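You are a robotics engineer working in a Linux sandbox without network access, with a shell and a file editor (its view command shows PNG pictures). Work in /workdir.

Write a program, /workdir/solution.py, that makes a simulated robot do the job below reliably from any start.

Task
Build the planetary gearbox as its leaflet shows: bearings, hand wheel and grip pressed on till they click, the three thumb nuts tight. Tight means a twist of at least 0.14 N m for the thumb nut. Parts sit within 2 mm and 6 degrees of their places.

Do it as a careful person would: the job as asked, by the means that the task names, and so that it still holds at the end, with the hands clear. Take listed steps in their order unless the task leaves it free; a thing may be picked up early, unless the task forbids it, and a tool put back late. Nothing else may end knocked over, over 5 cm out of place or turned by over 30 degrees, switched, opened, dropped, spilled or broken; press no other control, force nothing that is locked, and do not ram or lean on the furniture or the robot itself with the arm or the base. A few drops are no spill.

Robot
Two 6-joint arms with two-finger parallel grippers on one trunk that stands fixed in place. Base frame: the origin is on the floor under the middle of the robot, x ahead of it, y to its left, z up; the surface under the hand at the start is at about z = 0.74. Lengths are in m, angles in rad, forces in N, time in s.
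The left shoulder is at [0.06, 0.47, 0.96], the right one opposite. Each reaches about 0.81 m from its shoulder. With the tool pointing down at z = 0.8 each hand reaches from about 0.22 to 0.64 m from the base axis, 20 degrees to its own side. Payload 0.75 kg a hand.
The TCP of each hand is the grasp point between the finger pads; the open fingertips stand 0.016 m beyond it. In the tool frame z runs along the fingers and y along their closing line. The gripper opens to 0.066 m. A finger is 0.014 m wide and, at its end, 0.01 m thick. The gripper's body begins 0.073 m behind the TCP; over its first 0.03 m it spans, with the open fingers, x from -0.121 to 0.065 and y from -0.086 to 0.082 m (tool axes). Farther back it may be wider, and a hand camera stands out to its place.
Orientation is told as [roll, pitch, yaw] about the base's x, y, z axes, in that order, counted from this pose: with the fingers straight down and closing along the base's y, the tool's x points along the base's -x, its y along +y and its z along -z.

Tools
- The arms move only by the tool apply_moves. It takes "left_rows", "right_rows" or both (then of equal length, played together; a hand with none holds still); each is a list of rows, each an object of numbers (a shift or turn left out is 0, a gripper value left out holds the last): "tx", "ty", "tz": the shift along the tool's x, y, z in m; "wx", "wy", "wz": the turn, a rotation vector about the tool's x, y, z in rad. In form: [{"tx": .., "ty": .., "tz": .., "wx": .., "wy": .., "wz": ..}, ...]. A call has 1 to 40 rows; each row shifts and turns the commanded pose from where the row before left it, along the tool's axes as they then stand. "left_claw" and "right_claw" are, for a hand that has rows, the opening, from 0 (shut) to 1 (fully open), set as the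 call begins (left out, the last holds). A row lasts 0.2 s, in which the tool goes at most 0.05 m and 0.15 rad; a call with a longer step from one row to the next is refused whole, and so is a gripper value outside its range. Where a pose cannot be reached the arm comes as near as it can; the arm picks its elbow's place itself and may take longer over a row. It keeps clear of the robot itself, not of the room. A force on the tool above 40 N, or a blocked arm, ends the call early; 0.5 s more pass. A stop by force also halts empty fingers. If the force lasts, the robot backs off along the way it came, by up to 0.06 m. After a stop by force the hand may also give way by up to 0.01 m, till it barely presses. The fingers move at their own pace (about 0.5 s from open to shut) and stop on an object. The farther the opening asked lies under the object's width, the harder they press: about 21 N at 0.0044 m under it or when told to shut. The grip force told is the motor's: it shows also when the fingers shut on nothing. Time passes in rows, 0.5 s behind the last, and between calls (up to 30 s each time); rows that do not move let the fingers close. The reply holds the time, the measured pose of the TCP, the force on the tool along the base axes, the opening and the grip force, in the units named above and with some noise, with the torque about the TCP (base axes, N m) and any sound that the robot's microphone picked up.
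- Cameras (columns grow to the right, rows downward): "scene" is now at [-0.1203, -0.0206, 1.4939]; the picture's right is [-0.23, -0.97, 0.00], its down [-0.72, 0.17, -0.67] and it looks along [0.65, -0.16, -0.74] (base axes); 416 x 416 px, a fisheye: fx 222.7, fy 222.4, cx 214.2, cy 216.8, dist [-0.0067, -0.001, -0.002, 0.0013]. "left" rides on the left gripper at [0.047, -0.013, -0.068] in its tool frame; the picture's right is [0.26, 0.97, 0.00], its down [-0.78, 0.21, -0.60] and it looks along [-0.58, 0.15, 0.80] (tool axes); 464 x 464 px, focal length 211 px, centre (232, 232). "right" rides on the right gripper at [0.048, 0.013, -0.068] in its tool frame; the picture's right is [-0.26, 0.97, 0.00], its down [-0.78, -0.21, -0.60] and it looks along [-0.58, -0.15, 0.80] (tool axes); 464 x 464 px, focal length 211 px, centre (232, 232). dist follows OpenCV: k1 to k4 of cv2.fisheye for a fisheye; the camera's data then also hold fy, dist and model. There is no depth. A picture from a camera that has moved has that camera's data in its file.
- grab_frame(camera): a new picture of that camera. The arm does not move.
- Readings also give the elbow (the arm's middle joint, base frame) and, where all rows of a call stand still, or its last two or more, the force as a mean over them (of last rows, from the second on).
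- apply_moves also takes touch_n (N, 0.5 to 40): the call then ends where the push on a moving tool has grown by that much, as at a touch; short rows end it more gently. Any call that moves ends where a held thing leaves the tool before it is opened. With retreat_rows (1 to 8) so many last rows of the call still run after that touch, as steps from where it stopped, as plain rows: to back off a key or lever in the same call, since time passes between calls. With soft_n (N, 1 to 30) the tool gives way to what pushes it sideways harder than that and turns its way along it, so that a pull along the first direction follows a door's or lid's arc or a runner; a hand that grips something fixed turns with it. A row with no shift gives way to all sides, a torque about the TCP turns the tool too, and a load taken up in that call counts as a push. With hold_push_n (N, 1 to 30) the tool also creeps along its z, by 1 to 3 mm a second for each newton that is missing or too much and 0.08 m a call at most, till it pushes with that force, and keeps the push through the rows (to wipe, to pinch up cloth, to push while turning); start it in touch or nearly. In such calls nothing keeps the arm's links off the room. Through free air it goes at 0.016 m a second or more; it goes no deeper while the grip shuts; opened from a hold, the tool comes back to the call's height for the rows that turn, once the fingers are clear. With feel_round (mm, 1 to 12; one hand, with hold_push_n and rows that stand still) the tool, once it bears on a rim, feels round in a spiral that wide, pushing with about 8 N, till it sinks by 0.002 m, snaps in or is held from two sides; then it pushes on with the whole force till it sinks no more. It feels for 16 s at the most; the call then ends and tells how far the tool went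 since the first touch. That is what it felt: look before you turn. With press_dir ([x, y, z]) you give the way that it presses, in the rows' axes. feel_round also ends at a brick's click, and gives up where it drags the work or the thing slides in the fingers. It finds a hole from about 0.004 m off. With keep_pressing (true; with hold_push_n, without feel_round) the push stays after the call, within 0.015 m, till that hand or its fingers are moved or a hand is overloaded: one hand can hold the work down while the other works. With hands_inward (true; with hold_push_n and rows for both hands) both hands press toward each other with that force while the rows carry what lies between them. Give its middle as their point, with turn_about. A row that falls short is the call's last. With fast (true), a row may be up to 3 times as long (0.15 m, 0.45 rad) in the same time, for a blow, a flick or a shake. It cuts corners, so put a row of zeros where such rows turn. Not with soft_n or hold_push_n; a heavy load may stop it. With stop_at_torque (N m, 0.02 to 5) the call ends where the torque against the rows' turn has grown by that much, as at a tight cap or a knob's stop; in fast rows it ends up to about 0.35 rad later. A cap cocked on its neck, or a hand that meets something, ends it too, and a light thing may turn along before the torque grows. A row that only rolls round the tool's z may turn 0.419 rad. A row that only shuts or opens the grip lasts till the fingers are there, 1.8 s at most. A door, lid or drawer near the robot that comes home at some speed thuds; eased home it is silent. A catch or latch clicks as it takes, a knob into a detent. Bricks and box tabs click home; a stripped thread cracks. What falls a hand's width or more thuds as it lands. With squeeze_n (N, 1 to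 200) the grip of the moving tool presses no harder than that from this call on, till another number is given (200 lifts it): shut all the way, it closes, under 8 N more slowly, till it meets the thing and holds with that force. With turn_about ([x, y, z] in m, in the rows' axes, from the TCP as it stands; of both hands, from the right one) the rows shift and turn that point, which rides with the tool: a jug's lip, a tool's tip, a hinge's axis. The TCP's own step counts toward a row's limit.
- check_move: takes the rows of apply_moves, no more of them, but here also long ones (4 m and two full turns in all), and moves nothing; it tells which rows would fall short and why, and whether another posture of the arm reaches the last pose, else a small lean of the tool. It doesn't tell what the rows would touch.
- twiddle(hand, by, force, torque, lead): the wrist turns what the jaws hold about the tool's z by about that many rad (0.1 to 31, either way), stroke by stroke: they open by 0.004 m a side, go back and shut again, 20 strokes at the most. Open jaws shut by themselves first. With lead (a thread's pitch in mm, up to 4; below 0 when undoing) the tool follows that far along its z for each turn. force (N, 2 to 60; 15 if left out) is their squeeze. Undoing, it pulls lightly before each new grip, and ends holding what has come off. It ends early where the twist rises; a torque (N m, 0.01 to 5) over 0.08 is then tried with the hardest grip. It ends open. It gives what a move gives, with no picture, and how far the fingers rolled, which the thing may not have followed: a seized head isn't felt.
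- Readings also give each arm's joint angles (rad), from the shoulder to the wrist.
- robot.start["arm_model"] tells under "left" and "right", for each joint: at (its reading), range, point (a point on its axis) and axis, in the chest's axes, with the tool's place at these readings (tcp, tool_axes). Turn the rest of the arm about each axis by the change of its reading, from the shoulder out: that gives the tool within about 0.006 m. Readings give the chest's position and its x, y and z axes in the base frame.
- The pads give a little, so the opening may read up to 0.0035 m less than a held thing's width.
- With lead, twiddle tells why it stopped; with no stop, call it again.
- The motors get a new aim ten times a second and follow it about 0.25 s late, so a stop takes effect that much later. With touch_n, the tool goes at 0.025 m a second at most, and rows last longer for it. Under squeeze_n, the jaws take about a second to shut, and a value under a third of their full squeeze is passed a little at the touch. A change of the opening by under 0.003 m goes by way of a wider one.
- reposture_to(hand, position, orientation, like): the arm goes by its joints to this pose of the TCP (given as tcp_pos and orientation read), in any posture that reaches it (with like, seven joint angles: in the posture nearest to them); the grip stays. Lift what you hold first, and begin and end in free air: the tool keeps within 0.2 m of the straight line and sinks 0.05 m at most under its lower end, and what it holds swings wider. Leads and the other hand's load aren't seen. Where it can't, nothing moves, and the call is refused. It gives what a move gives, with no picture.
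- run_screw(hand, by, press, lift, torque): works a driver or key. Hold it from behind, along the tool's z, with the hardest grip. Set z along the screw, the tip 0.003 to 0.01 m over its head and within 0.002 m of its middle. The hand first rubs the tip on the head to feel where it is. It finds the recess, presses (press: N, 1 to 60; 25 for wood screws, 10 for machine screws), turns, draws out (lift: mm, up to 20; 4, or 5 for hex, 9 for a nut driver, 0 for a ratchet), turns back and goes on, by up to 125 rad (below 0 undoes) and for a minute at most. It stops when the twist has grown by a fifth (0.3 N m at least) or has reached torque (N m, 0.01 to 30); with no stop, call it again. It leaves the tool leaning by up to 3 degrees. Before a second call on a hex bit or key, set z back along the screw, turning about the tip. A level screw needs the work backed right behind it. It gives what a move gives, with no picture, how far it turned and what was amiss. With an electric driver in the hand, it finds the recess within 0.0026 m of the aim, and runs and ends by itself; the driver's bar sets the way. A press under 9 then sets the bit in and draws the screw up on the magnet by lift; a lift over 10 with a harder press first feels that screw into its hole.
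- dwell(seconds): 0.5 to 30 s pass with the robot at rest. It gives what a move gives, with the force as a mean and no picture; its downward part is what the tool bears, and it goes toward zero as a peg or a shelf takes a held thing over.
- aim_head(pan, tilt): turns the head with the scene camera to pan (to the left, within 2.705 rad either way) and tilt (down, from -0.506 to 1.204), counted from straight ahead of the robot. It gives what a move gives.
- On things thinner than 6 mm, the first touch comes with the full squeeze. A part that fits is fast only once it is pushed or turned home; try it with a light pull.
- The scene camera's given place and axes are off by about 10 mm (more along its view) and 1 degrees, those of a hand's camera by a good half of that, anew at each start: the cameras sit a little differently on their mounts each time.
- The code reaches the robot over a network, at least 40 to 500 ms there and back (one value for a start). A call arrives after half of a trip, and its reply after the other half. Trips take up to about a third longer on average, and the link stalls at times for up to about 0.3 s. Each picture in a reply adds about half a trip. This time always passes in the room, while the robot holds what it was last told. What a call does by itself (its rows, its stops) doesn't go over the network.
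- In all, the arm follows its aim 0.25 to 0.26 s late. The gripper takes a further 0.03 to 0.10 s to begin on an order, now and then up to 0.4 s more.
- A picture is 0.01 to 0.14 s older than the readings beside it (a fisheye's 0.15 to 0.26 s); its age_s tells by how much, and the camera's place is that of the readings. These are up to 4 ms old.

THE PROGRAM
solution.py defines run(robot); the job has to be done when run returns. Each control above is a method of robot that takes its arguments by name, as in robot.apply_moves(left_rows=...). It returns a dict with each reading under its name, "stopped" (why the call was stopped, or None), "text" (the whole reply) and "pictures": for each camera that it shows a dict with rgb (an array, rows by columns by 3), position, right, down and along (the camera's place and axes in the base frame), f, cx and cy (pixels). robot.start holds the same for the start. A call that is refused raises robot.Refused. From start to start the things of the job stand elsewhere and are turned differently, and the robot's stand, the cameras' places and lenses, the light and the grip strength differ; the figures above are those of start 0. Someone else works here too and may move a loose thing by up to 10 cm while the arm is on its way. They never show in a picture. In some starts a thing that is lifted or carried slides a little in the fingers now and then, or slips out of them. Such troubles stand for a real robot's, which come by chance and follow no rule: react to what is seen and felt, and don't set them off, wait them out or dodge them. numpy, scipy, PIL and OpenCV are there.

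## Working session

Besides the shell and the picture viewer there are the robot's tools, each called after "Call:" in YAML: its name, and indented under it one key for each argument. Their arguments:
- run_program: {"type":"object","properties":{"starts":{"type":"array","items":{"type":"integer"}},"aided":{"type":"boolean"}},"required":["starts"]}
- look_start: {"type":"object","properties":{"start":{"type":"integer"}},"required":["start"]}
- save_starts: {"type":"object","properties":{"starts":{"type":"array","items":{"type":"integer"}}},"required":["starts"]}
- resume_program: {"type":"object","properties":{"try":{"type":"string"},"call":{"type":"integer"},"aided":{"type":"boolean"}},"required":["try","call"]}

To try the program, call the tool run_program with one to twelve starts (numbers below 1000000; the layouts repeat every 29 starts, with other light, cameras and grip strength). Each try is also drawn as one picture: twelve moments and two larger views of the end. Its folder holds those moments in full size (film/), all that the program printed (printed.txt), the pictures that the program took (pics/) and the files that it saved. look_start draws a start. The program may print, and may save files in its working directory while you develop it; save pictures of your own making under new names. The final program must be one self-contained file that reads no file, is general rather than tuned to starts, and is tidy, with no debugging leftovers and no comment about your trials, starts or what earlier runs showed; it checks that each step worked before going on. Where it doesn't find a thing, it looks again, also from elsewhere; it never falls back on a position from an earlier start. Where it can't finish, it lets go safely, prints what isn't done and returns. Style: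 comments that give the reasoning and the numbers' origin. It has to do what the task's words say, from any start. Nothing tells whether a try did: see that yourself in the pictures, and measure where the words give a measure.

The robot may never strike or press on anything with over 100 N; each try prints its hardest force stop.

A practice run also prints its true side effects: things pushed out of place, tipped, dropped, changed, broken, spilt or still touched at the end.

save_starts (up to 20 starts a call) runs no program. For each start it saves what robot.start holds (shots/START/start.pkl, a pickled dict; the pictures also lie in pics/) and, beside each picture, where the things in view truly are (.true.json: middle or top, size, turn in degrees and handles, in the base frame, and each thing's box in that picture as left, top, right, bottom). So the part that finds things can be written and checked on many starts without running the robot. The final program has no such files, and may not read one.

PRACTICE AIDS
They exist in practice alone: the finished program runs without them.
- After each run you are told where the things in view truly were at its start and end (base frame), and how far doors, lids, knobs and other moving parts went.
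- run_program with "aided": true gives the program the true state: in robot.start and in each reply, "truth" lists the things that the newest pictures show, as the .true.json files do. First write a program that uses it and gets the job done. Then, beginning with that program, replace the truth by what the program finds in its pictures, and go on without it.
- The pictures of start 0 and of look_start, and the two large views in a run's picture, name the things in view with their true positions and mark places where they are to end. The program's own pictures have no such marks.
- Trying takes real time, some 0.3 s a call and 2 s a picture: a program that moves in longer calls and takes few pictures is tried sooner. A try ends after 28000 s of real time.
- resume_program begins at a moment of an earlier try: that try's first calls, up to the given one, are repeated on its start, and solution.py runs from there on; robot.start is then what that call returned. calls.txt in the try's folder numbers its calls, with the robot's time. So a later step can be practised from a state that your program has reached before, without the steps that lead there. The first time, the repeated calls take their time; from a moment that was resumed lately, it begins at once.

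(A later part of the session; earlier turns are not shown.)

```bash
cd /workdir; wc -l src/*.py; cat src/h_job.py
```

```text
   139 src/a_geom.py
   261 src/b_arm.py
   260 src/c_vision.py
   198 src/d_shapes.py
   122 src/e_calib.py
   270 src/f_plan.py
   160 src/g_find.py
   579 src/h_job.py
  1989 total


# ---------------------------------------------------------------- the job

TRAVEL = 0.90  # what hangs from the hand at this height clears the gearbox
HOVER = 8 * MM
TIGHT = 0.21  # N m: the 0.14 that the task asks for, and the 0.07 that the wrist's friction adds to the reading
STROKE = 2.85  # the wrist rolls this far either way
LEAD = 1.25 * MM * STROKE / np.pi  # how far a stroke takes a nut down its M8 thread


class GiveUp(Exception):
    """The job cannot go on."""


class Job:
    def __init__(self, robot):
        self.link, self.bench = Link(robot), Bench()
        self.arms = [Arm(self.link, side) for side in ("left", "right")]
        self.arm = self.held = None  # the arm at work, and its part with the pose in the tool's frame

    # ------------------------------------------------------------ looking round

    def park(self, arm):
        """Out to the arm's own side, clear of the other arm and of the mat."""
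        point = np.array([0.32, -0.44 * arm.sense, 1.0])
        arm.travel(hand_pose(point, heading(point - arm.shoulder), 0.3), 0.95, FULL_OPENING)

    def use(self, arm):
        if self.arm not in (None, arm):
            self.park(self.arm)
        self.arm = arm

    def tour(self, arm, poses):
        """A shot (arm, picture, joint readings, opening) from each pose."""
        self.use(arm)
        arm.travel(poses[0], TRAVEL, FULL_OPENING)
        shots = []
        for X in poses:
            arm.glide([X, X])
            shots.append((arm, arm.snap(), arm.joints, arm.width))
        return shots

    def overview(self, arm, lap):
        """Shots of an arm's half of the table; later laps look from nearer and from other sides."""
        ys = {"left": (0.44, 0.18), "right": (-0.34, -0.08)}[arm.side]
        aims = [(0.35, ys[0]), (0.55, ys[0]), (0.55, ys[1]), (0.35, ys[1])]
        if lap:
            ys = np.linspace(ys[0], 0.05, 4)
            aims = [(x, y) for x, way in ((0.31, 1), (0.46, -1), (0.61, 1)) for y in ys[::way]]
        views = [(np.r_[aim, MAT], 0.24 if lap else 0.28, (0, 0.5, -0.5)[lap % 3]) for aim in aims]
        if self.bench.mat is None:  # with the wall's place unknown, the hand keeps square to it
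            return self.tour(arm, [arm.view(point, distance) for point, distance, _ in views])
        return self.tour(arm, [self.viewpoint(arm, *view) for view in views])

    def search(self, lap):
        self.bench.mirages = []
        for arm in sorted(self.arms, key=lambda arm: arm is not self.arm):
            for _, *shot in self.overview(arm, lap):
                note(arm.picture(*shot), self.bench)

    def take_bearings(self):
        """Measure the cameras' mounts and the joints' errors, and find the base, the mat and the parts."""
        bench, mounts = self.bench, [arm.mount for arm in self.arms]
        self.park(self.arms[1])
        for lap in range(3):
            overview, fingers = [], []
            for arm, mount in zip(self.arms, mounts):
                shots = self.overview(arm, lap)
                fit = sight_fingers(np.mean([rgb for _, rgb, *_ in shots], 0), mount, arm.width)
                arm.offsets, arm.sag, arm.mount = np.zeros(6), np.zeros(2), inv(fit.pose) @ mount
                overview, fingers = overview + shots, fingers + [(mount, fit)]
            base = shift(*max((spot_base(arm.picture(*shot)) for arm, *shot in overview), key=lambda spot: spot[0])[1], MAT)
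            shots = []
            for arm in self.arms[::-1]:  # views that differ in every joint: distance, swing, pitch and roll
                views = [arm.view(base[:3, 3] + UP * 0.02, *view) for view in (
                    (0.2, 0, 0, -1.1), (0.17, -0.5, 0.3, -0.5), (0.24, 0, 0.5, 0), (0.17, 0, 0, 0),
                    (0.22, 0.5, 0.3, 0.5), (0.18, 0, 0, 1.1), (0.26, 0.3, 0.15, -0.3), (0.2, -0.3, 0.1, 0.6))]
                shots += self.tour(arm, [raised(X, max(0.0, 0.86 - X[2, 3])) for X in views])
            bench.base = measure_arms(self.arms, shots, fingers, base)
            if bench.base is not None:
                bench.lay_out(find_mat([[shot for shot in overview + shots[::3] if shot[0] is arm] for arm in self.arms],
                                       bench.base))
                for arm, *shot in shots[2::4] + overview:
                    note(arm.picture(*shot), bench)
                return
        raise GiveUp("the base was not found")

    def viewpoint(self, arm, point, distance, swing=0.0, pitch=0.0):
        """A view of a point that keeps the hand clear, if need be with less swing and more pitch."""
        views = []
        for share, more in ((1, 0), (1, 0.2), (0, 0), (0, 0.2), (1, 0.4), (0, 0.4), (0, 0.6)):
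            X = arm.view(point, distance, swing * share, pitch + more)
            while self.bench.room(X, FULL_OPENING) < 12 * MM:
                X = raised(X, 0.01)
            views.append((max(0, self.bench.trespass(X)) + (not arm.reaches(X, 0.2)), X))
            if views[-1][0] == 0:
                break
        return min(views, key=lambda view: view[0])[1]

    def find(self, seat):
        """A loose part for a seat, as a close picture has just shown it. A doubtful one has to wait till the table
        has been searched for a better."""
        bench, kind, fitter = self.bench, seat.kind, self.fitter(seat)
        for lap, enough in enumerate((1.3, 1.1, 0.95)):
            if lap:
                self.search(lap)
            for _ in range(6):
                parts = [part for part in bench.loose if part.kind is kind]
                if not parts:
                    break
                part = max(parts, key=lambda part: min(part.score, 0.8) - 0.05 * tilt(part.pose)
                           - 0.15 * np.linalg.norm(part.middle - fitter.shoulder)
                           - 0.25 * sum(np.hypot(*(X[:2, 3] - part.middle[:2])) < 0.02 for X in bench.spurned))
                arm = fitter if needed_pitch(fitter, part.middle) < 0.5 else min(
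                    self.arms, key=lambda arm: np.linalg.norm(part.middle - arm.shoulder))
                self.use(arm)
                arm.travel(self.viewpoint(arm, part.middle, 0.17, (0, 0.4, -0.4)[lap]), TRAVEL, FULL_OPENING)
                picture, aim = arm.look(), part.middle
                note(picture, bench)
                near = [part for part in bench.loose if part.kind is kind and np.linalg.norm(part.middle - aim) < 0.03]
                for part in sorted(near, key=lambda part: np.linalg.norm(part.middle - aim)):
                    fit = locate(picture, part, bench)
                    if fit.share > 0.35 and fit.share + part.score > enough:
                        part.pose, part.score = bench.grounded(kind, fit.pose, picture), 1.0
                        bench.remove(part)
                        bench.loose.append(part)
                        return part
                    bench.discard(part)
        raise GiveUp(f"no {kind.name} was found")

    def fitter(self, seat):
        """The arm that has to lean the least at a seat."""
        return min(self.arms, key=lambda arm: needed_pitch(arm, carry(self.bench.place(seat), UP * 0.02)))

    def see_held(self, picture, first=False):
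        """Find how the part sits in the fingers. The pads fix it across, but it may slide and pivot on them. After
        the first sight, a poor one changes nothing, and one that agrees with it is averaged in."""
        arm, held, kind = self.arm, self.held, self.held.kind
        if not -5 * MM < arm.width - span(kind, held.pose) < 4 * MM:
            raise Mishap(f"the fingers' opening does not fit the {kind.name}")
        pad, guess = arm.tool @ shift(*PAD), arm.tool @ held.pose
        trust = weights_in(pad, guess, 0.015, 0.04, 0.02 if kind is CARRIER else 0.1, 2 * MM, 0.4 * MM, 2 * MM)
        for steps in (4, 11):  # a part that has caught on its pin may have pivoted by 0.9 rad
            pivots = [pad @ turn(1, 0.08 * step) @ inv(pad) @ guess for step in range(-steps, steps + 1)]
            slides = picture.search(kind.shape, pivots, lattice(6 * MM, 1 * MM, pad[:3, ::2].T), 3)
            fit = max([picture.fit(kind.shape, guess, trust, (4, 3, 2, 2))]
                      + [picture.fit(kind.shape, X, trust, (3, 2, 2)) for X in slides],
                      key=lambda fit: fit.support * (1 - min(0.2, np.linalg.norm(gap(fit.pose, guess)[:3]))))
            if fit.share > (0.5 if first else 0.7 * held.score):
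                break
        if first and fit.share < 0.3:
            raise Mishap(f"the {kind.name} does not show between the fingers")
        if kind.radius < 0.015:  # the plane between the pads tells a small part's distance better than its size does
            across, middle = pad[:3, 1], Part(kind, fit.pose).middle
            fit.pose = slid(fit.pose, picture.camera[:3, 3], middle, across, across @ pad[:3, 3], 0.8)
        change = gap(fit.pose, guess)
        if first or fit.share > 0.7 * held.score:
            agrees = not first and np.linalg.norm(change[:3]) < 0.05 and np.linalg.norm(change[3:]) < 1.5 * MM
            held.pose = inv(arm.tool) @ nudge(guess, change * (0.4 if agrees else 1))
            held.score = max(fit.share, held.score * (not first))
        return fit

    def see_base(self, picture):
        """Follow the base. The pose is kept as this arm sees it here, with what error its calibration has left.
        The posts mirror their surroundings, which falsifies a single picture's yaw by up to a degree, so the yaw
        changes slowly unless a search shows clearly that the base has been turned, dragged or moved."""
        bench, start = self.bench, level(self.bench.base, MAT)
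        others = [(self.held.kind.shape, self.arm.tool @ self.held.pose)] if self.held else []
        trust = weights(0.002, 0.002, 0.0025 if self.held else 0.008, 3 * MM, 3 * MM, 0.4 * MM)
        fit = picture.fit(bench.gearbox, start, trust, (8, 6, 4, 3, 2, 2), others)
        trust[2, 2] = 1 / 0.03 ** 2
        for reach, spin in ((0, 0.2), (0.015, 0.3), (0.11, 1.05)):
            if reach and fit.share > 0.45:
                break
            places = picture.search(bench.gearbox, [start], lattice(reach, reach / 30, LEVEL), 2, others) if reach else [
                level(fit.pose, fit.pose[2, 3])]
            for X in places:
                spun = [X @ turn(2, angle) for angle in np.arange(-spin, spin, 0.025)]
                X, = picture.search(bench.gearbox, spun, lattice(3 * MM, 1.5 * MM, LEVEL) if reach else STILL, 1, others)
                better = picture.fit(bench.gearbox, X, trust, (4, 3, 2, 2), others)
                if better.support > fit.support + 6:
                    fit = better
        if fit.share < 0.35:
            raise Mishap("the base does not show where it was")
        bench.base = level(fit.pose, fit.pose[2, 3])
        return fit

    def observe(self, seat=None):
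        """Bring the held part and the base up to date; also the grip's seat, since the wheel is free to turn."""
        picture = self.arm.look()
        if self.held:
            self.see_held(picture)
        self.see_base(picture)
        if seat and seat.kind is GRIP:
            fit = self.sight(picture, self.bench.fitted[-1])
            if fit.share > 0.45:
                seat.pose = shift(*carry(inv(self.bench.base) @ fit.pose, np.r_[CRANK, 10] * MM))
        return picture

    # ------------------------------------------------------------ taking and setting down

    def plan(self, part, seat):
        """The arm, tool pose and opening to take a part with: straight for its seat if that can be done, else for
        setting it down upright within the reach of the arm that works at the seat."""
        bench, kind, best = self.bench, part.kind, (np.inf,)
        spots, sequels = bench.spots(kind, self.fitter(seat)), {}
        for cramped in (False, True):
            for pitch in sorted(PITCHES[12:15:2].tolist() + PITCHES[1::2].tolist() + [0.85], key=abs):
                if best[0] < 1.5 * cramped + 0.5 * abs(pitch) + 0.3:
                    break
                for arm in self.arms:
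                    for cost, X, opening in bench.grasps(arm, part, pitch, cramped)[:8]:
                        in_hand, cost = gripped(part, X), cost + 1.5 * cramped + 0.1 * (arm is not self.arm)
                        if cost > best[0]:
                            break
                        key = arm, *np.round(np.r_[in_hand[:3, 2] * 10, in_hand[:2, 3] * 50]), kind is WHEEL and cost
                        if key not in sequels:
                            sequels[key] = bench.placing(arm, seat, in_hand)[0]
                            if sequels[key] == np.inf and cost + 1 < best[0]:
                                sequels[key] = 1 + bench.setting(arm, kind, in_hand, spots)[0]
                        best = min(best, (cost + sequels[key], arm, X, opening), key=lambda way: way[0])
        if best[0] == np.inf:
            bench.discard(part)
            raise Mishap(f"no hand can get at this {kind.name}")
        return best[1:]

    def grasp(self, part, arm, X, opening):
        """Take a part with the tool at X, which follows the part as closer pictures correct its pose."""
        kind, handle, least = part.kind, carry(inv(part.pose) @ X, PAD), X[2, 3] - 2.5 * MM
        self.use(arm)
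        arm.travel(raised(X, 0.046), TRAVEL, opening)
        for attempt in range(4):
            before = part.pose
            self.see_loose(arm.look(), part)
            X = follow_part(part, before, handle) @ X
            X[2, 3] = max(X[2, 3], least)
            if attempt and np.hypot(*(X - arm.tool)[:2, 3]) < 1.5 * MM:
                break
            arm.arrive(raised(X, 0.022), 1 * MM, 2)
        self.bench.spurned.append(X)  # until the grasp is seen to hold
        if arm.lower(X[2, 3]) > 4 * MM:
            raise Mishap(f"the fingers did not get down beside the {kind.name}")
        arm.grip(0, 3)
        self.held = Part(kind, gripped(part, arm.tool))
        if arm.rise(0.04):
            raise Mishap(f"the {kind.name} did not come up")
        self.see_held(arm.look(), first=True)
        self.held.pose = righted(kind, self.held.pose)
        self.bench.remove(part)
        self.bench.spurned.pop()

    def see_loose(self, picture, part):
        kind, sway = part.kind, 0.01 if upright(part.pose) else 0.05
        others = self.bench.things(part.middle, 0.06, part)
        trust = weights(sway, sway, 0.05, 4 * MM, 4 * MM, 1.5 * MM + kind.perch / 2)
        fit = max((picture.fit(kind.shape, X, trust, (4, 3, 2, 2), others, part.pose)
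                   for X in picture.search(kind.shape, [part.pose], lattice(10 * MM, 0.7 * MM, LEVEL), 3, others)),
                  key=lambda fit: fit.support)
        if fit.share < 0.35:
            raise Mishap(f"the {kind.name} is no longer where it was")
< truncated lines 272-309 >
...ch.place(seat)
        slant = np.cross(have[:3, 2], UP)
        spin = wrap(heading(want[:, 0]) - heading(have[:, 0]), seat.kind.period) if seat.kind.period else twist
        turned = nudge(have, np.r_[slant * (np.linalg.norm(slant) > 0.035) + UP * spin, want[:3, 3] - have[:3, 3]])
        return turned @ inv(self.held.pose)

    def offset(self, seat):
        """Where the held part is, counted from its seat."""
        return (self.arm.tool @ self.held.pose - self.bench.place(seat))[:3, 3]

    def line_up(self, seat, X):
        """Hover over the seat until the picture shows the part above it. The way down drifts outward by some
        0.6 mm, so the hand starts a little inward."""
        inward = np.r_[polar(0.4 * MM, heading(self.arm.shoulder - X[:3, 3])), 0]
        for tolerance in (0.8 * MM, 1 * MM, 1.3 * MM, 2.5 * MM):
            self.arm.arrive(shift(*inward) @ raised(X, seat.entry + HOVER))
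            self.observe(seat)
            X = self.aligned(seat, X)
            if lean(X) > seat.steepest + 0.1:
                raise Mishap(f"the {seat.kind.name} has turned in the fingers")
            askew = np.linalg.norm(gap(X, self.arm.tool)[:3])
            if np.hypot(*(self.offset(seat) - inward)[:2]) < tolerance and askew < 0.035 + 5 * tolerance:
                return X
        raise Mishap(f"the {seat.kind.name} could not be lined up")

    def descend(self, seat, height, stride=6 * MM):
        """Command the held part down to that height over its seat."""
        self.arm.sink(self.arm.tool[2, 3] - self.offset(seat)[2] + height, stride)

    def bear(self, seat, height, friction):
        """Command the held part 6 mm past a height. True if it follows, False if the hand comes to bear on something
        before the part is low enough to be let go. A stretched arm trails by up to 5 mm and is sent on again."""
        for _ in range(3):
            self.descend(seat, height - 6 * MM, 3 * MM)
            left = self.offset(seat)[2]
            if self.arm.push > friction + 3.5 and left > seat.release + 1.5 * MM:
                break
            if left < height - 3.5 * MM:
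                return True
        return False

    def passes(self, seat, height, pin, friction, late):
        """Take the held part through a gate at that height. If it is caught there, turn it to and fro till the teeth
        or the square's corners mesh; the ring would only drag the planets along, so it is lifted and tried again.
        Feeling for a pin can pry a part round in the fingers, so that is left to late tries with a well bent arm."""
        arm = self.arm
        if not self.bear(seat, height, friction):
            if pin and late and arm.joints[2] > 0.9:
                arm.press(8, (0.0,) * 3, feel_round=3)
                arm.restart()
            elif pin or seat.kind is RING:
                return False
            else:
                n = max(3, int(seat.pitch / 0.17))
                arm.press(4, np.repeat([0, 1, -1, -1, 1, 0], n) * 0.58 * seat.pitch / n, self.bench.place(seat)[:3, 3])
        self.observe()
        offset, slant = self.offset(seat), tilt(arm.tool @ self.held.pose)
        return offset[2] < height - 3.5 * MM and np.hypot(*offset[:2]) < 6 * MM and slant < 0.25

    def mount(self, seat, X):
        """Bring the held part onto its pin and let it go there. Each new try meets the teeth in another phase."""
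        arm = self.arm
        arm.travel(raised(X, seat.entry + HOVER + 0.024), max(TRAVEL, X[2, 3] + seat.entry + 0.02))
        for attempt, twist in enumerate((0, 0.4, -0.6, 0.4, -0.6)):
            self.observe(seat)
            X = self.line_up(seat, self.aligned(seat, X, twist * seat.pitch))
            friction = arm.push
            if seat.kind is NUT:
                return self.start_nut(seat, friction)
            if all(self.passes(seat, *gate, friction, attempt > 1) for gate in seat.gates):
                self.descend(seat, seat.release)
                if seat.kind in (WHEEL, GRIP):
                    arm.press(18)
                return self.let_go()
            arm.rise(seat.entry + 0.02 - self.offset(seat)[2])
            arm.sync()
        raise Mishap(f"the {seat.kind.name} would not go on")

    def start_nut(self, seat, friction):
        """Set the held nut on its post's tip, and turn it onto the thread about the post's axis."""
        self.bear(seat, seat.entry, friction)
        self.arm.press(4, (0.0,) * 2 + (0.13,) * (15 if lean(self.arm.tool) < 0.05 else 6), self.bench.place(seat)[:3, 3])
        self.arm.restart()
        self.let_go()

    def sight(self, picture, seat):
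        """Fit a part that sits on a seat's pin. The height at which it belongs is given the benefit of a doubt."""
        bench, kind, X = self.bench, seat.kind, self.bench.place(seat)
        others = [(bench.gearbox, bench.base)] * (seat not in bench.fitted)
        others += [(self.held.kind.shape, self.arm.tool @ self.held.pose)] if self.held else []
        poses = [X @ turn(2, spin) for spin in (np.arange(72) * np.pi / 36 if kind is WHEEL else [0])]
        heights = np.outer(np.arange(-2 * MM, seat.entry + 4 * MM, 0.5 * MM), UP)
        play = 1 * MM if kind in (RING, GRIP) else 0.5 * MM
        trust = weights(0.03, 0.03, 0.05, play, play, 3 * MM)
        starts = picture.search(kind.shape, poses, heights, 4, others) + picture.search(kind.shape, poses, STILL, 1, others)
        return max((picture.fit(kind.shape, Y, trust, (3, 2, 2), others) for Y in starts),
                   key=lambda fit: fit.support + 0.25 * abs(fit.support) * ((fit.pose - X)[2, 3] < 3 * MM))

    def inspect(self, seat, least=0.35):
        """The part that sits on a seat's pin, seen at 30 degrees from the vertical so that its height shows, and if
        need be from other sides; None if none shows."""
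        point = carry(self.bench.place(seat), UP * seat.kind.height)
        self.use(self.arm if needed_pitch(self.arm, point) < 0.55 else self.fitter(seat))
        fits = []
        for swing in (0, 0.7, -0.7):
            self.arm.travel(self.viewpoint(self.arm, point, 0.14, swing, 0.35), TRAVEL - 0.03, FULL_OPENING)
            fit = self.sight(self.observe(), seat)
            if np.hypot(*(fit.pose - self.bench.place(seat))[:2, 3]) < 3 * MM:
                fits.append((fit.share, inv(self.bench.base) @ fit.pose))
                if fit.share > 0.55:
                    break
        share, pose = max(fits, key=lambda fit: fit[0], default=(0, None))
        return Part(seat.kind, self.bench.base @ pose, share) if share > least else None

    def stance(self, part, point, pad, openings):
        """The arm and tool pose that bring a pad point to a point on the gearbox, clear of all else at these openings."""
        self.bench.loose.append(Part(part.kind, part.pose))
        ways = [(sum(self.bench.cost(arm, raised(X, 6 * MM), opening) for opening in openings) + 0.3 * (arm is not self.arm)
                 + 0.02 * np.linalg.norm(gap(X, arm.tool)[:3]) + 3 * pitch * (part.kind is NUT), arm, X)
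                for arm in self.arms for least in [needed_pitch(arm, point)]
                for pitch in np.arange(0, min(0.5, least + 0.17), 0.05) for yaw in YAWS[::2]
                for X in [hand_pose(point, yaw, pitch) @ shift(*-pad(pitch))]]
        self.bench.loose.pop()
        cost, arm, X = min(ways, key=lambda way: way[0])
        if cost == np.inf:
            raise Mishap(f"no hand can get at the {part.kind.name}")
        return arm, X

    def approach(self, seat, arm, X, height, opening):
        """Hover that high over a tool pose on the gearbox; returns the pose as the base then shows."""
        self.use(arm)
        arm.travel(raised(X, height + 0.022 + max(0.0, MAT + 0.075 - X[2, 3])), MAT + 0.115, opening)
        before = self.bench.place(seat)
        self.observe()
        X = shift(*(self.bench.place(seat) - before)[:3, 3]) @ X
        arm.arrive(raised(X, height), 0.8 * MM, 3, 0.02)
        return X

    def tamp(self, seat, part, force):
        """Press a part home with the fingertips, which straddle its pin. Returns how high over its seat it then is,
        as they feel it."""
        kind = part.kind
        top = carry(part.pose, UP * kind.height)
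        if kind is RING:  # on the side that stands highest
            top = max(carry(part.pose, np.c_[polar(0.063, YAWS), np.full(36, kind.height)]), key=lambda point: point[2])
        wide = kind.straddle + 10 * MM * (kind.straddle > 0)
        arm, X = self.stance(part, top, lambda pitch: np.array([4 + 8 * pitch, 0, 16]) * MM, (kind.straddle, wide))
        X = self.approach(seat, arm, X, 8 * MM, wide)
        arm.grip(kind.straddle, 2)
        arm.sink(X[2, 3] + 2 * MM)
        arm.press(force, (0.0,) * 10)
        felt = (arm.tool - X)[2, 3] + top[2] - kind.height - self.bench.place(seat)[2, 3]
        if felt > 2 * MM:  # a finger may have caught on a post or on the shaft
            self.bench.spurned.append(X)
        arm.grip(wide, 1)
        arm.rise(0.05)
        arm.sync()
        return felt

    def twist(self, angle):
        """Shut the fingers hard on a nut and turn on from that roll by small steps, until the twist is well over
        what is asked or the pads slip. Returns the twist that was kept up."""
        arm, twists = self.arm, [0.0, 0.0]
        arm.roll(angle)
        arm.grip(0, 3, squeeze_n=200)
        while len(twists) < 16 and min(twists[-2:]) < TIGHT + 0.07 and arm.width > NUT.width - 4 * MM:
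            twists.append(arm.roll(angle + 0.04 * (len(twists) - 1)))
        return max(np.median(twists[k:k + 3]) for k in range(len(twists) - 2))

    def tighten(self, seat, part):
        """Run a started nut down with strokes of the wrist, under a squeeze so light that the pads slip harmlessly
        once it has seated. True if it then takes the twist. The fingertips keep 3 mm over the carrier."""
        place, wide = self.bench.place(seat), NUT.width + 5.5 * MM  # any wider, the fingers would brush the shaft
        above = np.clip((part.pose - place)[2, 3] - 0.8 * MM, 0, seat.entry)
        arm, X = self.stance(part, carry(place, UP * 10 * MM), lambda pitch: UP * (9.5 + 15 * pitch) * MM, (wide,))
        X = self.approach(seat, arm, X, 22 * MM, wide)
        arm.lower(X[2, 3] + 0.6 * above)
        level_roll, tight = arm.sense * arm.goal[5], False
        self.probe("down lean %.2f above %.1f" % (lean(X), above * 1e3))
        for stroke in range(int(above / LEAD) + 4):
            left = max(0.0, above - stroke * LEAD)
            if left < 0.4 * LEAD and stroke:
                tight = self.twist(np.clip(level_roll, -2, 2) - 0.3) > TIGHT
                self.probe("twisted")
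                arm.grip(wide, 2)
                if tight:
                    break
            arm.rest(raised(X, 0.6 * left) @ turn(2, arm.sense * arm.goal[5] - level_roll))
            arm.roll(-STROKE)
            arm.grip(0, 3, squeeze_n=8)
            arm.roll(STROKE)
            self.probe("stroke %d" % stroke)
            held = arm.width > NUT.width - 4 * MM
            arm.grip(wide, 2, squeeze_n=200)
            if not held:
                break
        arm.grip(NUT.width + SLACK, 1)
        arm.rise(0.05)
        arm.sync()
        return tight

    def finish(self, seat, clicks):
        """See to it that a part on its pin is home: low enough, clicked if it should, tight if it is a nut. Where
        the pictures leave a doubt, the height is felt. False if it is not on, or has had to be taken off again."""
        kind, felt = seat.kind, np.inf
        for force in (10, 16, 22, None):
            part, place = self.inspect(seat), self.bench.place(seat)
            if kind is NUT:
                if part is None or self.tighten(seat, part):
                    return part is not None
                continue
            seen = part is not None and (part.pose - place)[2, 3] < 3 * MM and tilt(part.pose) < 0.06
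            clicked = self.link.clicks > clicks
            if not (seen or clicked) and felt < (2 * MM if kind is BEARING and part is None else -4 * MM):
                return False
            if part is not None and kind is WHEEL:
                seat.pose = level(inv(self.bench.base) @ part.pose, seat.pose[2, 3])
            if (seen or abs(felt) < 2 * MM) and (clicked or not seat.click or not force and felt < 1 * MM):
                return True
            if part is not None and not seen and (not force or kind is RING and felt < np.inf):
                self.grasp(part, *self.plan(part, seat))
                return False
            if force:
                felt = self.tamp(seat, part or Part(kind, place), force if seat.click else force / 2)
        raise Mishap(f"the {kind.name} does not go home")

    def recover(self, seat):
        """Get the hand free and empty. True if it still had its part and has set it down."""
        arm = self.arm
        arm.restart()
        if self.held and arm.width > 0.5 * min(self.held.kind.width, self.held.kind.height):
            arm.rise(0.05)
            arm.sync()
            try:
                self.set_down(seat)
                return True
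            except Mishap as mishap:
                print(mishap)
        self.let_go()
        arm.sync()
        return False

    def build(self, seat):
        """Fit one part. One that has got away from the fingers may have fallen onto its pin."""
        clicks, placed, astray = self.link.clicks, False, False
        if seat.kind is GRIP:
            seat.pose = shift(*carry(self.bench.fitted[-1].pose, np.r_[CRANK, 10] * MM))
        for _ in range(8):
            try:
                if not placed and not (astray and self.inspect(seat, 0.55)):
                    astray = False
                    X = self.fetch(seat)
                    astray = True
                    self.mount(seat, X)
                placed = True
                if self.finish(seat, clicks):
                    return self.bench.add(seat)
                placed = astray = False
            except Mishap as mishap:
                print(mishap)
                astray &= not self.recover(seat)
        raise GiveUp(f"the {seat.kind.name} could not be fitted")


def follow_part(part, before, handle):
    """The level motion of a part's handle since it was thought to be at that pose."""
    a, b = (carry(X, handle) for X in (before, part.pose))
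    axis = 0 if part.kind is CARRIER else 2
    turned = wrap(heading(part.pose[:, axis]) - heading(before[:, axis])) if axis == 0 or lying(before) else 0
    return shift(*b) @ turn(2, turned) @ shift(*-a)


def run(robot):
    job, seats = Job(robot), leaflet()
    try:
        job.take_bearings()
        for seat in seats:
            job.build(seat)
    except (GiveUp, Mishap, robot.Refused) as trouble:
        print(f"Stopped: {trouble}. Not fitted:", ", ".join(seat.kind.name for seat in seats[len(job.bench.fitted):]))
    job.park(job.arm)
```

```bash
cd /workdir; cat src/a_geom.py src/b_arm.py
```

```text
import cv2
import numpy as np
from scipy.optimize import least_squares
from scipy.spatial.transform import Rotation

MM = 0.001
UP = np.array([0.0, 0.0, 1.0])


# ---------------------------------------------------------------- poses (4 x 4 matrices)

def shift(x=0.0, y=0.0, z=0.0):
    X = np.eye(4)
    X[:3, 3] = x, y, z
    return X


def turn(axis, angle):
    """A turn about the x, y or z axis (0, 1, 2)."""
    X = np.eye(4)
    i, j = (axis + 1) % 3, (axis + 2) % 3
    X[i, i] = X[j, j] = np.cos(angle)
    X[j, i] = np.sin(angle)
    X[i, j] = -X[j, i]
    return X


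def inv(X):
    Y = np.eye(4)
    Y[:3, :3] = X[:3, :3].T
    Y[:3, 3] = -X[:3, :3].T @ X[:3, 3]
    return Y


def carry(X, points):
    return points @ X[:3, :3].T + X[:3, 3]


def nudge(X, step):
    """X turned about its own origin by the rotation vector step[:3] and shifted by step[3:]."""
    Y = X.copy()
    Y[:3, :3] = cv2.Rodrigues(np.array(step[:3], float))[0] @ X[:3, :3]
    Y[:3, 3] += step[3:]
    return Y


def gap(A, B):
    """The step with which nudge takes B to A."""
    R = A[:3, :3] @ B[:3, :3].T
    axis = (R - R.T)[[2, 0, 1], [1, 2, 0]] / 2
    angle = np.arctan2(np.linalg.norm(axis), (np.trace(R) - 1) / 2)
    return np.concatenate([axis / np.sinc(min(angle, 3.14) / np.pi), A[:3, 3] - B[:3, 3]])


def raised(X, height):
    return shift(z=height) @ X


def slid(X, eye, point, normal, height, share):
    """X moved along the eye's ray to a point, by a share of the way that brings the point into a plane."""
    ray = point - eye
    return shift(*ray * share * (height - point @ normal) / (ray @ normal)) @ X


def wrap(angle, period=2 * np.pi):
    return (angle + period / 2) % period - period / 2


def heading(vector):
    return np.arctan2(vector[1], vector[0])


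def polar(radius, angle):
    return np.stack([radius * np.cos(angle), radius * np.sin(angle)], -1)


def tilt(X):
    return np.arccos(np.clip(X[2, 2], -1, 1))


def weights(*sigmas):
    """The information matrix of independent errors of these sizes."""
    return np.diag(1 / np.square(sigmas))


def weights_in(frame, X, *sigmas):
    """The same for a nudge of X, where the errors are turns about and shifts along the axes of frame."""
    A = np.eye(6)
    A[3:, :3] = np.cross(np.eye(3), (frame - X)[:3, 3]).T
    A = np.kron(np.eye(2), frame[:3, :3].T) @ A
    return A.T @ weights(*sigmas) @ A


DOWN = turn(1, np.pi)  # the tool at roll = pitch = yaw = 0


# ---------------------------------------------------------------- kinematics
# Link lengths and joint ranges as robot.start["arm_model"] gives them, without its idle third joint. The ranges are
# cut by 0.08 rad; the shoulder's bow, which limits the reach on the table, only by the 0.03 that its command leads.

UPPER_ARM, FOREARM, WRIST_TO_TCP = np.array([0.06, 0.0, 0.3]), 0.3, 0.1997
JOINT_LOW = np.array([-2.97, -1.73, 0.12, -2.97, -1.75, -2.97])
JOINT_HIGH = np.array([2.97, 1.19, 3.02, 2.97, 2.11, 2.97])


class Chain:
    """The geometry of one arm: waist, shoulder, elbow and a ball wrist."""

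    def __init__(self, side):
        self.sense = {"left": -1, "right": 1}[side]
        self.shoulder = np.array([0.06, -0.47 * self.sense, 0.96])

    def frames(self, q):
        """The poses of the elbow, the wrist and the tool."""
        elbow = shift(*self.shoulder) @ turn(2, self.sense * q[0]) @ turn(1, q[1]) @ shift(*UPPER_ARM)
        wrist = elbow @ turn(1, q[2]) @ shift(z=FOREARM)
        hand = turn(2, self.sense * q[3]) @ turn(1, q[4]) @ turn(2, self.sense * q[5])
        return elbow, wrist, wrist @ hand @ shift(z=WRIST_TO_TCP)

    def forward(self, q):
        return self.frames(q)[2]

    def inverse(self, X, least=0.0):
        """The elbow-up joint angles for a tool pose; one beyond reach gives the elbow its least bend."""
        wrist = X[:3, 3] - X[:3, 2] * WRIST_TO_TCP - self.shoulder
        upper, offset = np.linalg.norm(UPPER_ARM), np.arctan2(UPPER_ARM[0], UPPER_ARM[2])
        bend = np.arccos(np.clip((wrist @ wrist - upper ** 2 - FOREARM ** 2) / (2 * upper * FOREARM), -1, np.cos(least)))
        lean = (np.arctan2(np.hypot(*wrist[:2]), wrist[2])
                - np.arctan2(FOREARM * np.sin(bend), upper + FOREARM * np.cos(bend)))
        M = (turn(2, heading(wrist)) @ turn(1, lean + bend)).T @ X
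        return np.array([self.sense * heading(wrist), lean - offset, bend + offset,
                         self.sense * heading(M[:2, 2]), np.arccos(np.clip(M[2, 2], -1, 1)),
                         self.sense * np.arctan2(M[2, 1], -M[2, 0])])

    def load(self, q):
        """The levers (m) with which the arm's own weight bears on the shoulder and on the elbow."""
        elbow, wrist, tool = (np.hypot(*(X[:2, 3] - self.shoulder[:2])) for X in self.frames(q))
        hand = 0.6 * wrist + 0.4 * tool
        return 0.5 * (elbow + hand), hand - elbow


# ---------------------------------------------------------------- the arms

FULL_OPENING = 0.066
SIGHT = np.array([0.0, -0.41, 0.912])  # a camera's ray to the middle of what its fingers leave free
ROW_SHIFT, ROW_TURN, ROWS = 0.045, 0.135, 40  # a tenth under the robot's limits for a row; rows in a call


def reading(reply, side):
    X = np.eye(4)
    X[:3, :3] = Rotation.from_euler("xyz", reply[side + "_orientation"]).as_matrix()
    X[:3, 3] = reply[side + "_tcp_pos"]
    return X @ DOWN


def camera_pose(data):
    X = np.eye(4)
    X[:3, :3] = Rotation.from_matrix(np.c_[data["right"], data["down"], data["along"]]).as_matrix()
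    X[:3, 3] = data["position"]
    return X


class Mishap(Exception):
    """Something did not go as planned; the step is begun again from a fresh look."""


class Link:
    """The robot, with its newest readings at hand."""

    def __init__(self, robot):
        self.robot, self.reply, self.clicks = robot, robot.start, 0

    def call(self, name, **arguments):
        reply = getattr(self.robot, name)(**arguments)
        if "left_tcp_pos" in reply:
            self.reply = reply
        heard = [line for line in reply["text"].splitlines() if line.startswith("heard")]
        self.clicks += any("snap" in line or "click" in line for line in heard)
        return reply


class Arm(Chain):
    """One arm. Poses handed to it are true ones; its encoders read each joint off by a constant and a sag."""

    def __init__(self, link, side):
        super().__init__(side)
        self.link, self.side = link, side
        self.offsets, self.sag = np.zeros(6), np.zeros(2)
        self.mount = inv(reading(link.reply, side)) @ camera_pose(link.reply["pictures"][side])
        self.trend = np.zeros(6)  # the way that each joint last moved
        self.restart()

    @property
    def joints(self):
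        return self.inverse(reading(self.link.reply, self.side))

    @property
    def tool(self):
        return self.actual(self.joints)

    @property
    def width(self):
        return self.link.reply[self.side + "_grip_width"]

    @property
    def push(self):
        """How hard the hand seems to press down; the joints' friction adds 4 to 6 N while it sinks."""
        return self.link.reply[self.side + "_ft_force"][2]

    def error(self, q):
        return self.offsets + np.r_[0, self.sag * self.load(q), 0, 0, 0]

    def actual(self, q):
        return self.forward(q + self.error(q))

    def aim(self, X):
        q = self.inverse(X, 0.18)
        return q - self.error(q - self.offsets)

    def reaches(self, X, margin=0.25):
        """The margin is the elbow's least bend: a nearly stretched arm cannot correct its reach."""
        if np.linalg.norm(X[:3, 3] - X[:3, 2] * WRIST_TO_TCP - self.shoulder) > 0.606:
            return False
        q = self.inverse(X) - self.offsets
        return q[2] > 0.2 + margin and q[4] > 0.25 and (q > JOINT_LOW).all() and (q < JOINT_HIGH).all()

    def works(self, X):
        """Whether the hand can come down to X from above."""
        return self.reaches(X) and self.reaches(raised(X, 0.06), 0.2)

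    def drag(self, q):
        """How far the command leads the joints while they move as they last did (measured in free moves)."""
        lever = self.load(q)[0] - 0.3
        friction = np.array([3.5, 17 + 35 * lever, 9, 4, 6, 5]) * self.trend
        return (friction + [0, -8 - 45 * lever, 0, 0, 0, 0]) * 0.001 + self.lag

    def rows(self, path, pace=1.0):
        """Rows that take the joints through these angles; one that turns back first crosses its friction."""
        rows = []
        for q in path:
            before, self.trend = self.trend, np.clip(self.trend + (q - self.goal) / 0.002, -1, 1)
            if np.abs(self.trend - before)[:3].max() > 0.9:
                rows += self.steps(self.goal + self.drag(self.goal), 1.0)
            rows += self.steps(q + self.drag(q), pace)
            self.goal = q
        return rows

    def steps(self, q, pace):
        """Rows that take the command to these angles, straight in the joints."""
        start, n, excess = self.inverse(self.command), 0, 2
        while excess > 1:
            n = max(n + 1, int(n * excess))
            poses = [self.command] + [self.forward(start + (q - start) * (k + 1) / n) for k in range(n)]
            steps = np.array([gap(inv(A) @ B, np.eye(4)) for A, B in zip(poses, poses[1:])])
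            excess = np.max(np.linalg.norm(steps.reshape(-1, 2, 3), axis=2) / [ROW_TURN, ROW_SHIFT]) / pace
        self.command = poses[-1]
        return [dict(zip(("wx", "wy", "wz", "tx", "ty", "tz"), map(float, step))) for step in steps]

    def restart(self):
        self.goal, self.command = self.joints, reading(self.link.reply, self.side)
        self.lag, self.short, self.landings = np.zeros(6), np.zeros(6), 0

    def play(self, rows, opening=None, **options):
        if opening is not None:
            options[self.side + "_claw"] = float(np.clip(opening / FULL_OPENING, 0, 1))
        for first in range(0, len(rows), ROWS):
            reply = self.link.call("apply_moves", **{self.side + "_rows": rows[first:first + ROWS]}, **options)
            if reply["stopped"]:
                break
        if reply["stopped"]:
            self.restart()
        elif "hold_push_n" in options:  # the command has crept along the push and is left level with the tool
            way = reading(reply, self.side)[:3, :3] @ options["press_dir"]
            now = reading(reply, self.side)
            self.command = shift(*way * (way @ (now - self.command)[:3, 3])) @ self.command
            goal = self.forward(self.goal)
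            self.goal = self.inverse(shift(*way * (way @ (now - goal)[:3, 3])) @ goal)
        return reply

    def follow(self, poses, pace=1.0, **options):
        return self.play(self.rows([self.aim(X) for X in poses], pace), **options)

    def glide(self, poses, **options):
        """Follow poses through free air; returns why the hand was stopped, or None. With the arm nearly stretched,
        the joints' friction alone can read as 40 N, so a stop there is taken up again more slowly."""
        for pace in (1, 0.4, 0.2):
            stopped = self.follow(poses, pace, **options)["stopped"]
            if "force" not in (stopped or "") or self.joints[2] > 0.95:
                break
            poses = poses[np.argmin([np.linalg.norm(gap(X, self.tool) * ([0.2] * 3 + [1] * 3)) for X in poses]):]
        return stopped

    def move(self, poses, **options):
        stopped = self.glide(poses, **options)
        if stopped:
            raise Mishap(f"the {self.side} arm was stopped: {stopped}")

    def grip(self, opening, rows=1, **options):
        return self.play([{"tx": 0.0}] * rows, opening, **options)

    def sync(self):
        """Make the command known again; only in free air."""
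        q = self.goal + self.drag(self.goal)
        self.command, self.landings = self.forward(q), 0
        self.link.call("reposture_to", hand=self.side, position=self.command[:3, 3].tolist(),
                       orientation=Rotation.from_matrix((self.command @ DOWN)[:3, :3]).as_euler("xyz").tolist(),
                       like=np.insert(q, 2, 0).tolist())

    def snap(self):
        return self.link.call("grab_frame", camera=self.side)["pictures"][self.side]["rgb"]

    def picture(self, rgb, q, width):
        return Picture(rgb, self.actual(q) @ self.mount, finger_mask(self.mount, width))

    def look(self):
        return self.picture(self.snap(), self.joints, self.width)

    def view(self, point, distance, swing=0.0, pitch=0.0, roll=0.0):
        """The steepest tool pose, from that pitch on, whose camera has the point at that distance."""
        for pitch in np.arange(pitch, 1.1, 0.05):
            X = hand_pose(point, heading(point - self.shoulder) + swing, pitch) @ turn(2, roll)
            X = shift(*(point - carry(X @ self.mount, SIGHT * distance))) @ X
            if self.reaches(X, 0.35):
                break
        return X

    def rise(self, height):
        start, n = self.tool, int(np.ceil(height / 0.02))
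        return self.glide([raised(start, height * (k + 1) / n) for k in range(n)])

    def travel(self, X, height, opening=None):
        """Rise to the travel height, cross over and come down to X."""
        start = self.actual(self.goal)
        up = [raised(start, rise) for rise in np.arange(0.03, height - start[2, 3] + 0.029, 0.03)]
        a, b = self.aim(([start] + up)[-1]), self.aim(raised(X, max(0.0, height - X[2, 3])))
        n = int(np.abs(b - a).max() / 0.4) + 1
        across = [self.actual(a + (b - a) * (k + 1) / n) for k in range(n)]
        self.move(up + [raised(Y, max(0.0, height - Y[2, 3])) for Y in across])
        self.sync()
        down = [raised(X, rise) for rise in np.arange(0, height - X[2, 3], 0.04)[::-1]]
        if down or opening is not None:
            self.move(down or [X], opening=opening)

    def arrive(self, X, tolerance=0.65 * MM, tries=4, rise=0.024):
        """Come down to X until it is met sideways.

        Friction leaves each joint short of its aim, by much the same whenever it comes the same way. So the
        hand always comes from above, with the joints that a descent hardly moves coming from one side, and
        the mean of what was missing is added to the next try's aim."""
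        goal = self.aim(X)
        above, aside = self.aim(raised(X, rise)) - goal, np.array([0.008, 0, -0.008, 0.015, 0, 0.015])
        for _ in range(tries):
            path = [goal + above * (1 - t) + aside * max(0, 1 - 1.5 * t) for t in np.arange(7) / 6]
            self.lag = self.lag + self.short / min(self.landings + 0.25, 3) * bool(self.landings)
            self.move([self.actual(q) for q in path])
            self.short, self.landings = goal - self.joints, self.landings + 1
            miss = gap(X, self.tool)
            if np.hypot(*miss[3:5]) < tolerance and np.linalg.norm(miss[:3]) < 0.015 and -0.007 < miss[5] < 0.004:
                break

    def sink(self, height, stride=6 * MM):
        """Command one move straight down to that height. The arm is soft: it presses with about 1 N for each mm
        that it is held short."""
        way, start = self.tool[2, 3] - height, self.actual(self.goal)
        n = int(np.ceil(way / stride))
        if n > 0:
            self.follow([raised(start, -way * (k + 1) / n) for k in range(n)])
        return self.tool[2, 3] - height

    def lower(self, height):
        """Go on down to that height, making up once for what friction holds back."""
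        if self.sink(height) > 1 * MM:
            self.sink(height)
        return self.tool[2, 3] - height

    def press(self, force, turns=(0.0,) * 5, about=None, **options):
        """Push straight down with that force, and meanwhile turn, row by row, about the vertical through a point."""
        start = self.tool
        way = (inv(self.forward(self.aim(start))) @ self.forward(self.aim(raised(start, -0.01))))[:3, 3] / 0.01
        if about is not None:
            options["turn_about"] = carry(inv(start), about).tolist()
        rows = [dict(zip(("wx", "wy", "wz"), map(float, -start[2, :3] * angle))) for angle in turns]
        return self.play(rows, hold_push_n=force, press_dir=(way / np.linalg.norm(way)).tolist(), **options)

    def rest(self, X):
        """Aim at X with no lead against friction: a hand that is shaken creeps to where it is truly aimed."""
        self.goal, self.trend, self.lag = self.aim(X), np.zeros(6), np.zeros(6)
        self.play(self.steps(self.goal + self.drag(self.goal), 1.0))

    def roll(self, angle):
        """Turn the wrist alone, clockwise from above, to that angle. Returns the twist that then resists it."""
        by = angle - self.sense * self.goal[5]
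        n = int(abs(by) / 0.4) + 1
        self.command, self.goal = self.command @ turn(2, by), self.goal + np.eye(6)[5] * self.sense * by
        return -np.dot(self.play([{"wz": float(by / n)}] * n)[self.side + "_ft_torque"], self.tool[:3, 2])


def hand_pose(point, yaw, pitch=0.0):
    """The tool at a point, closing level; it looks out along yaw and leans back from it by pitch."""
    return shift(*point) @ turn(2, yaw) @ turn(1, -pitch) @ DOWN
```

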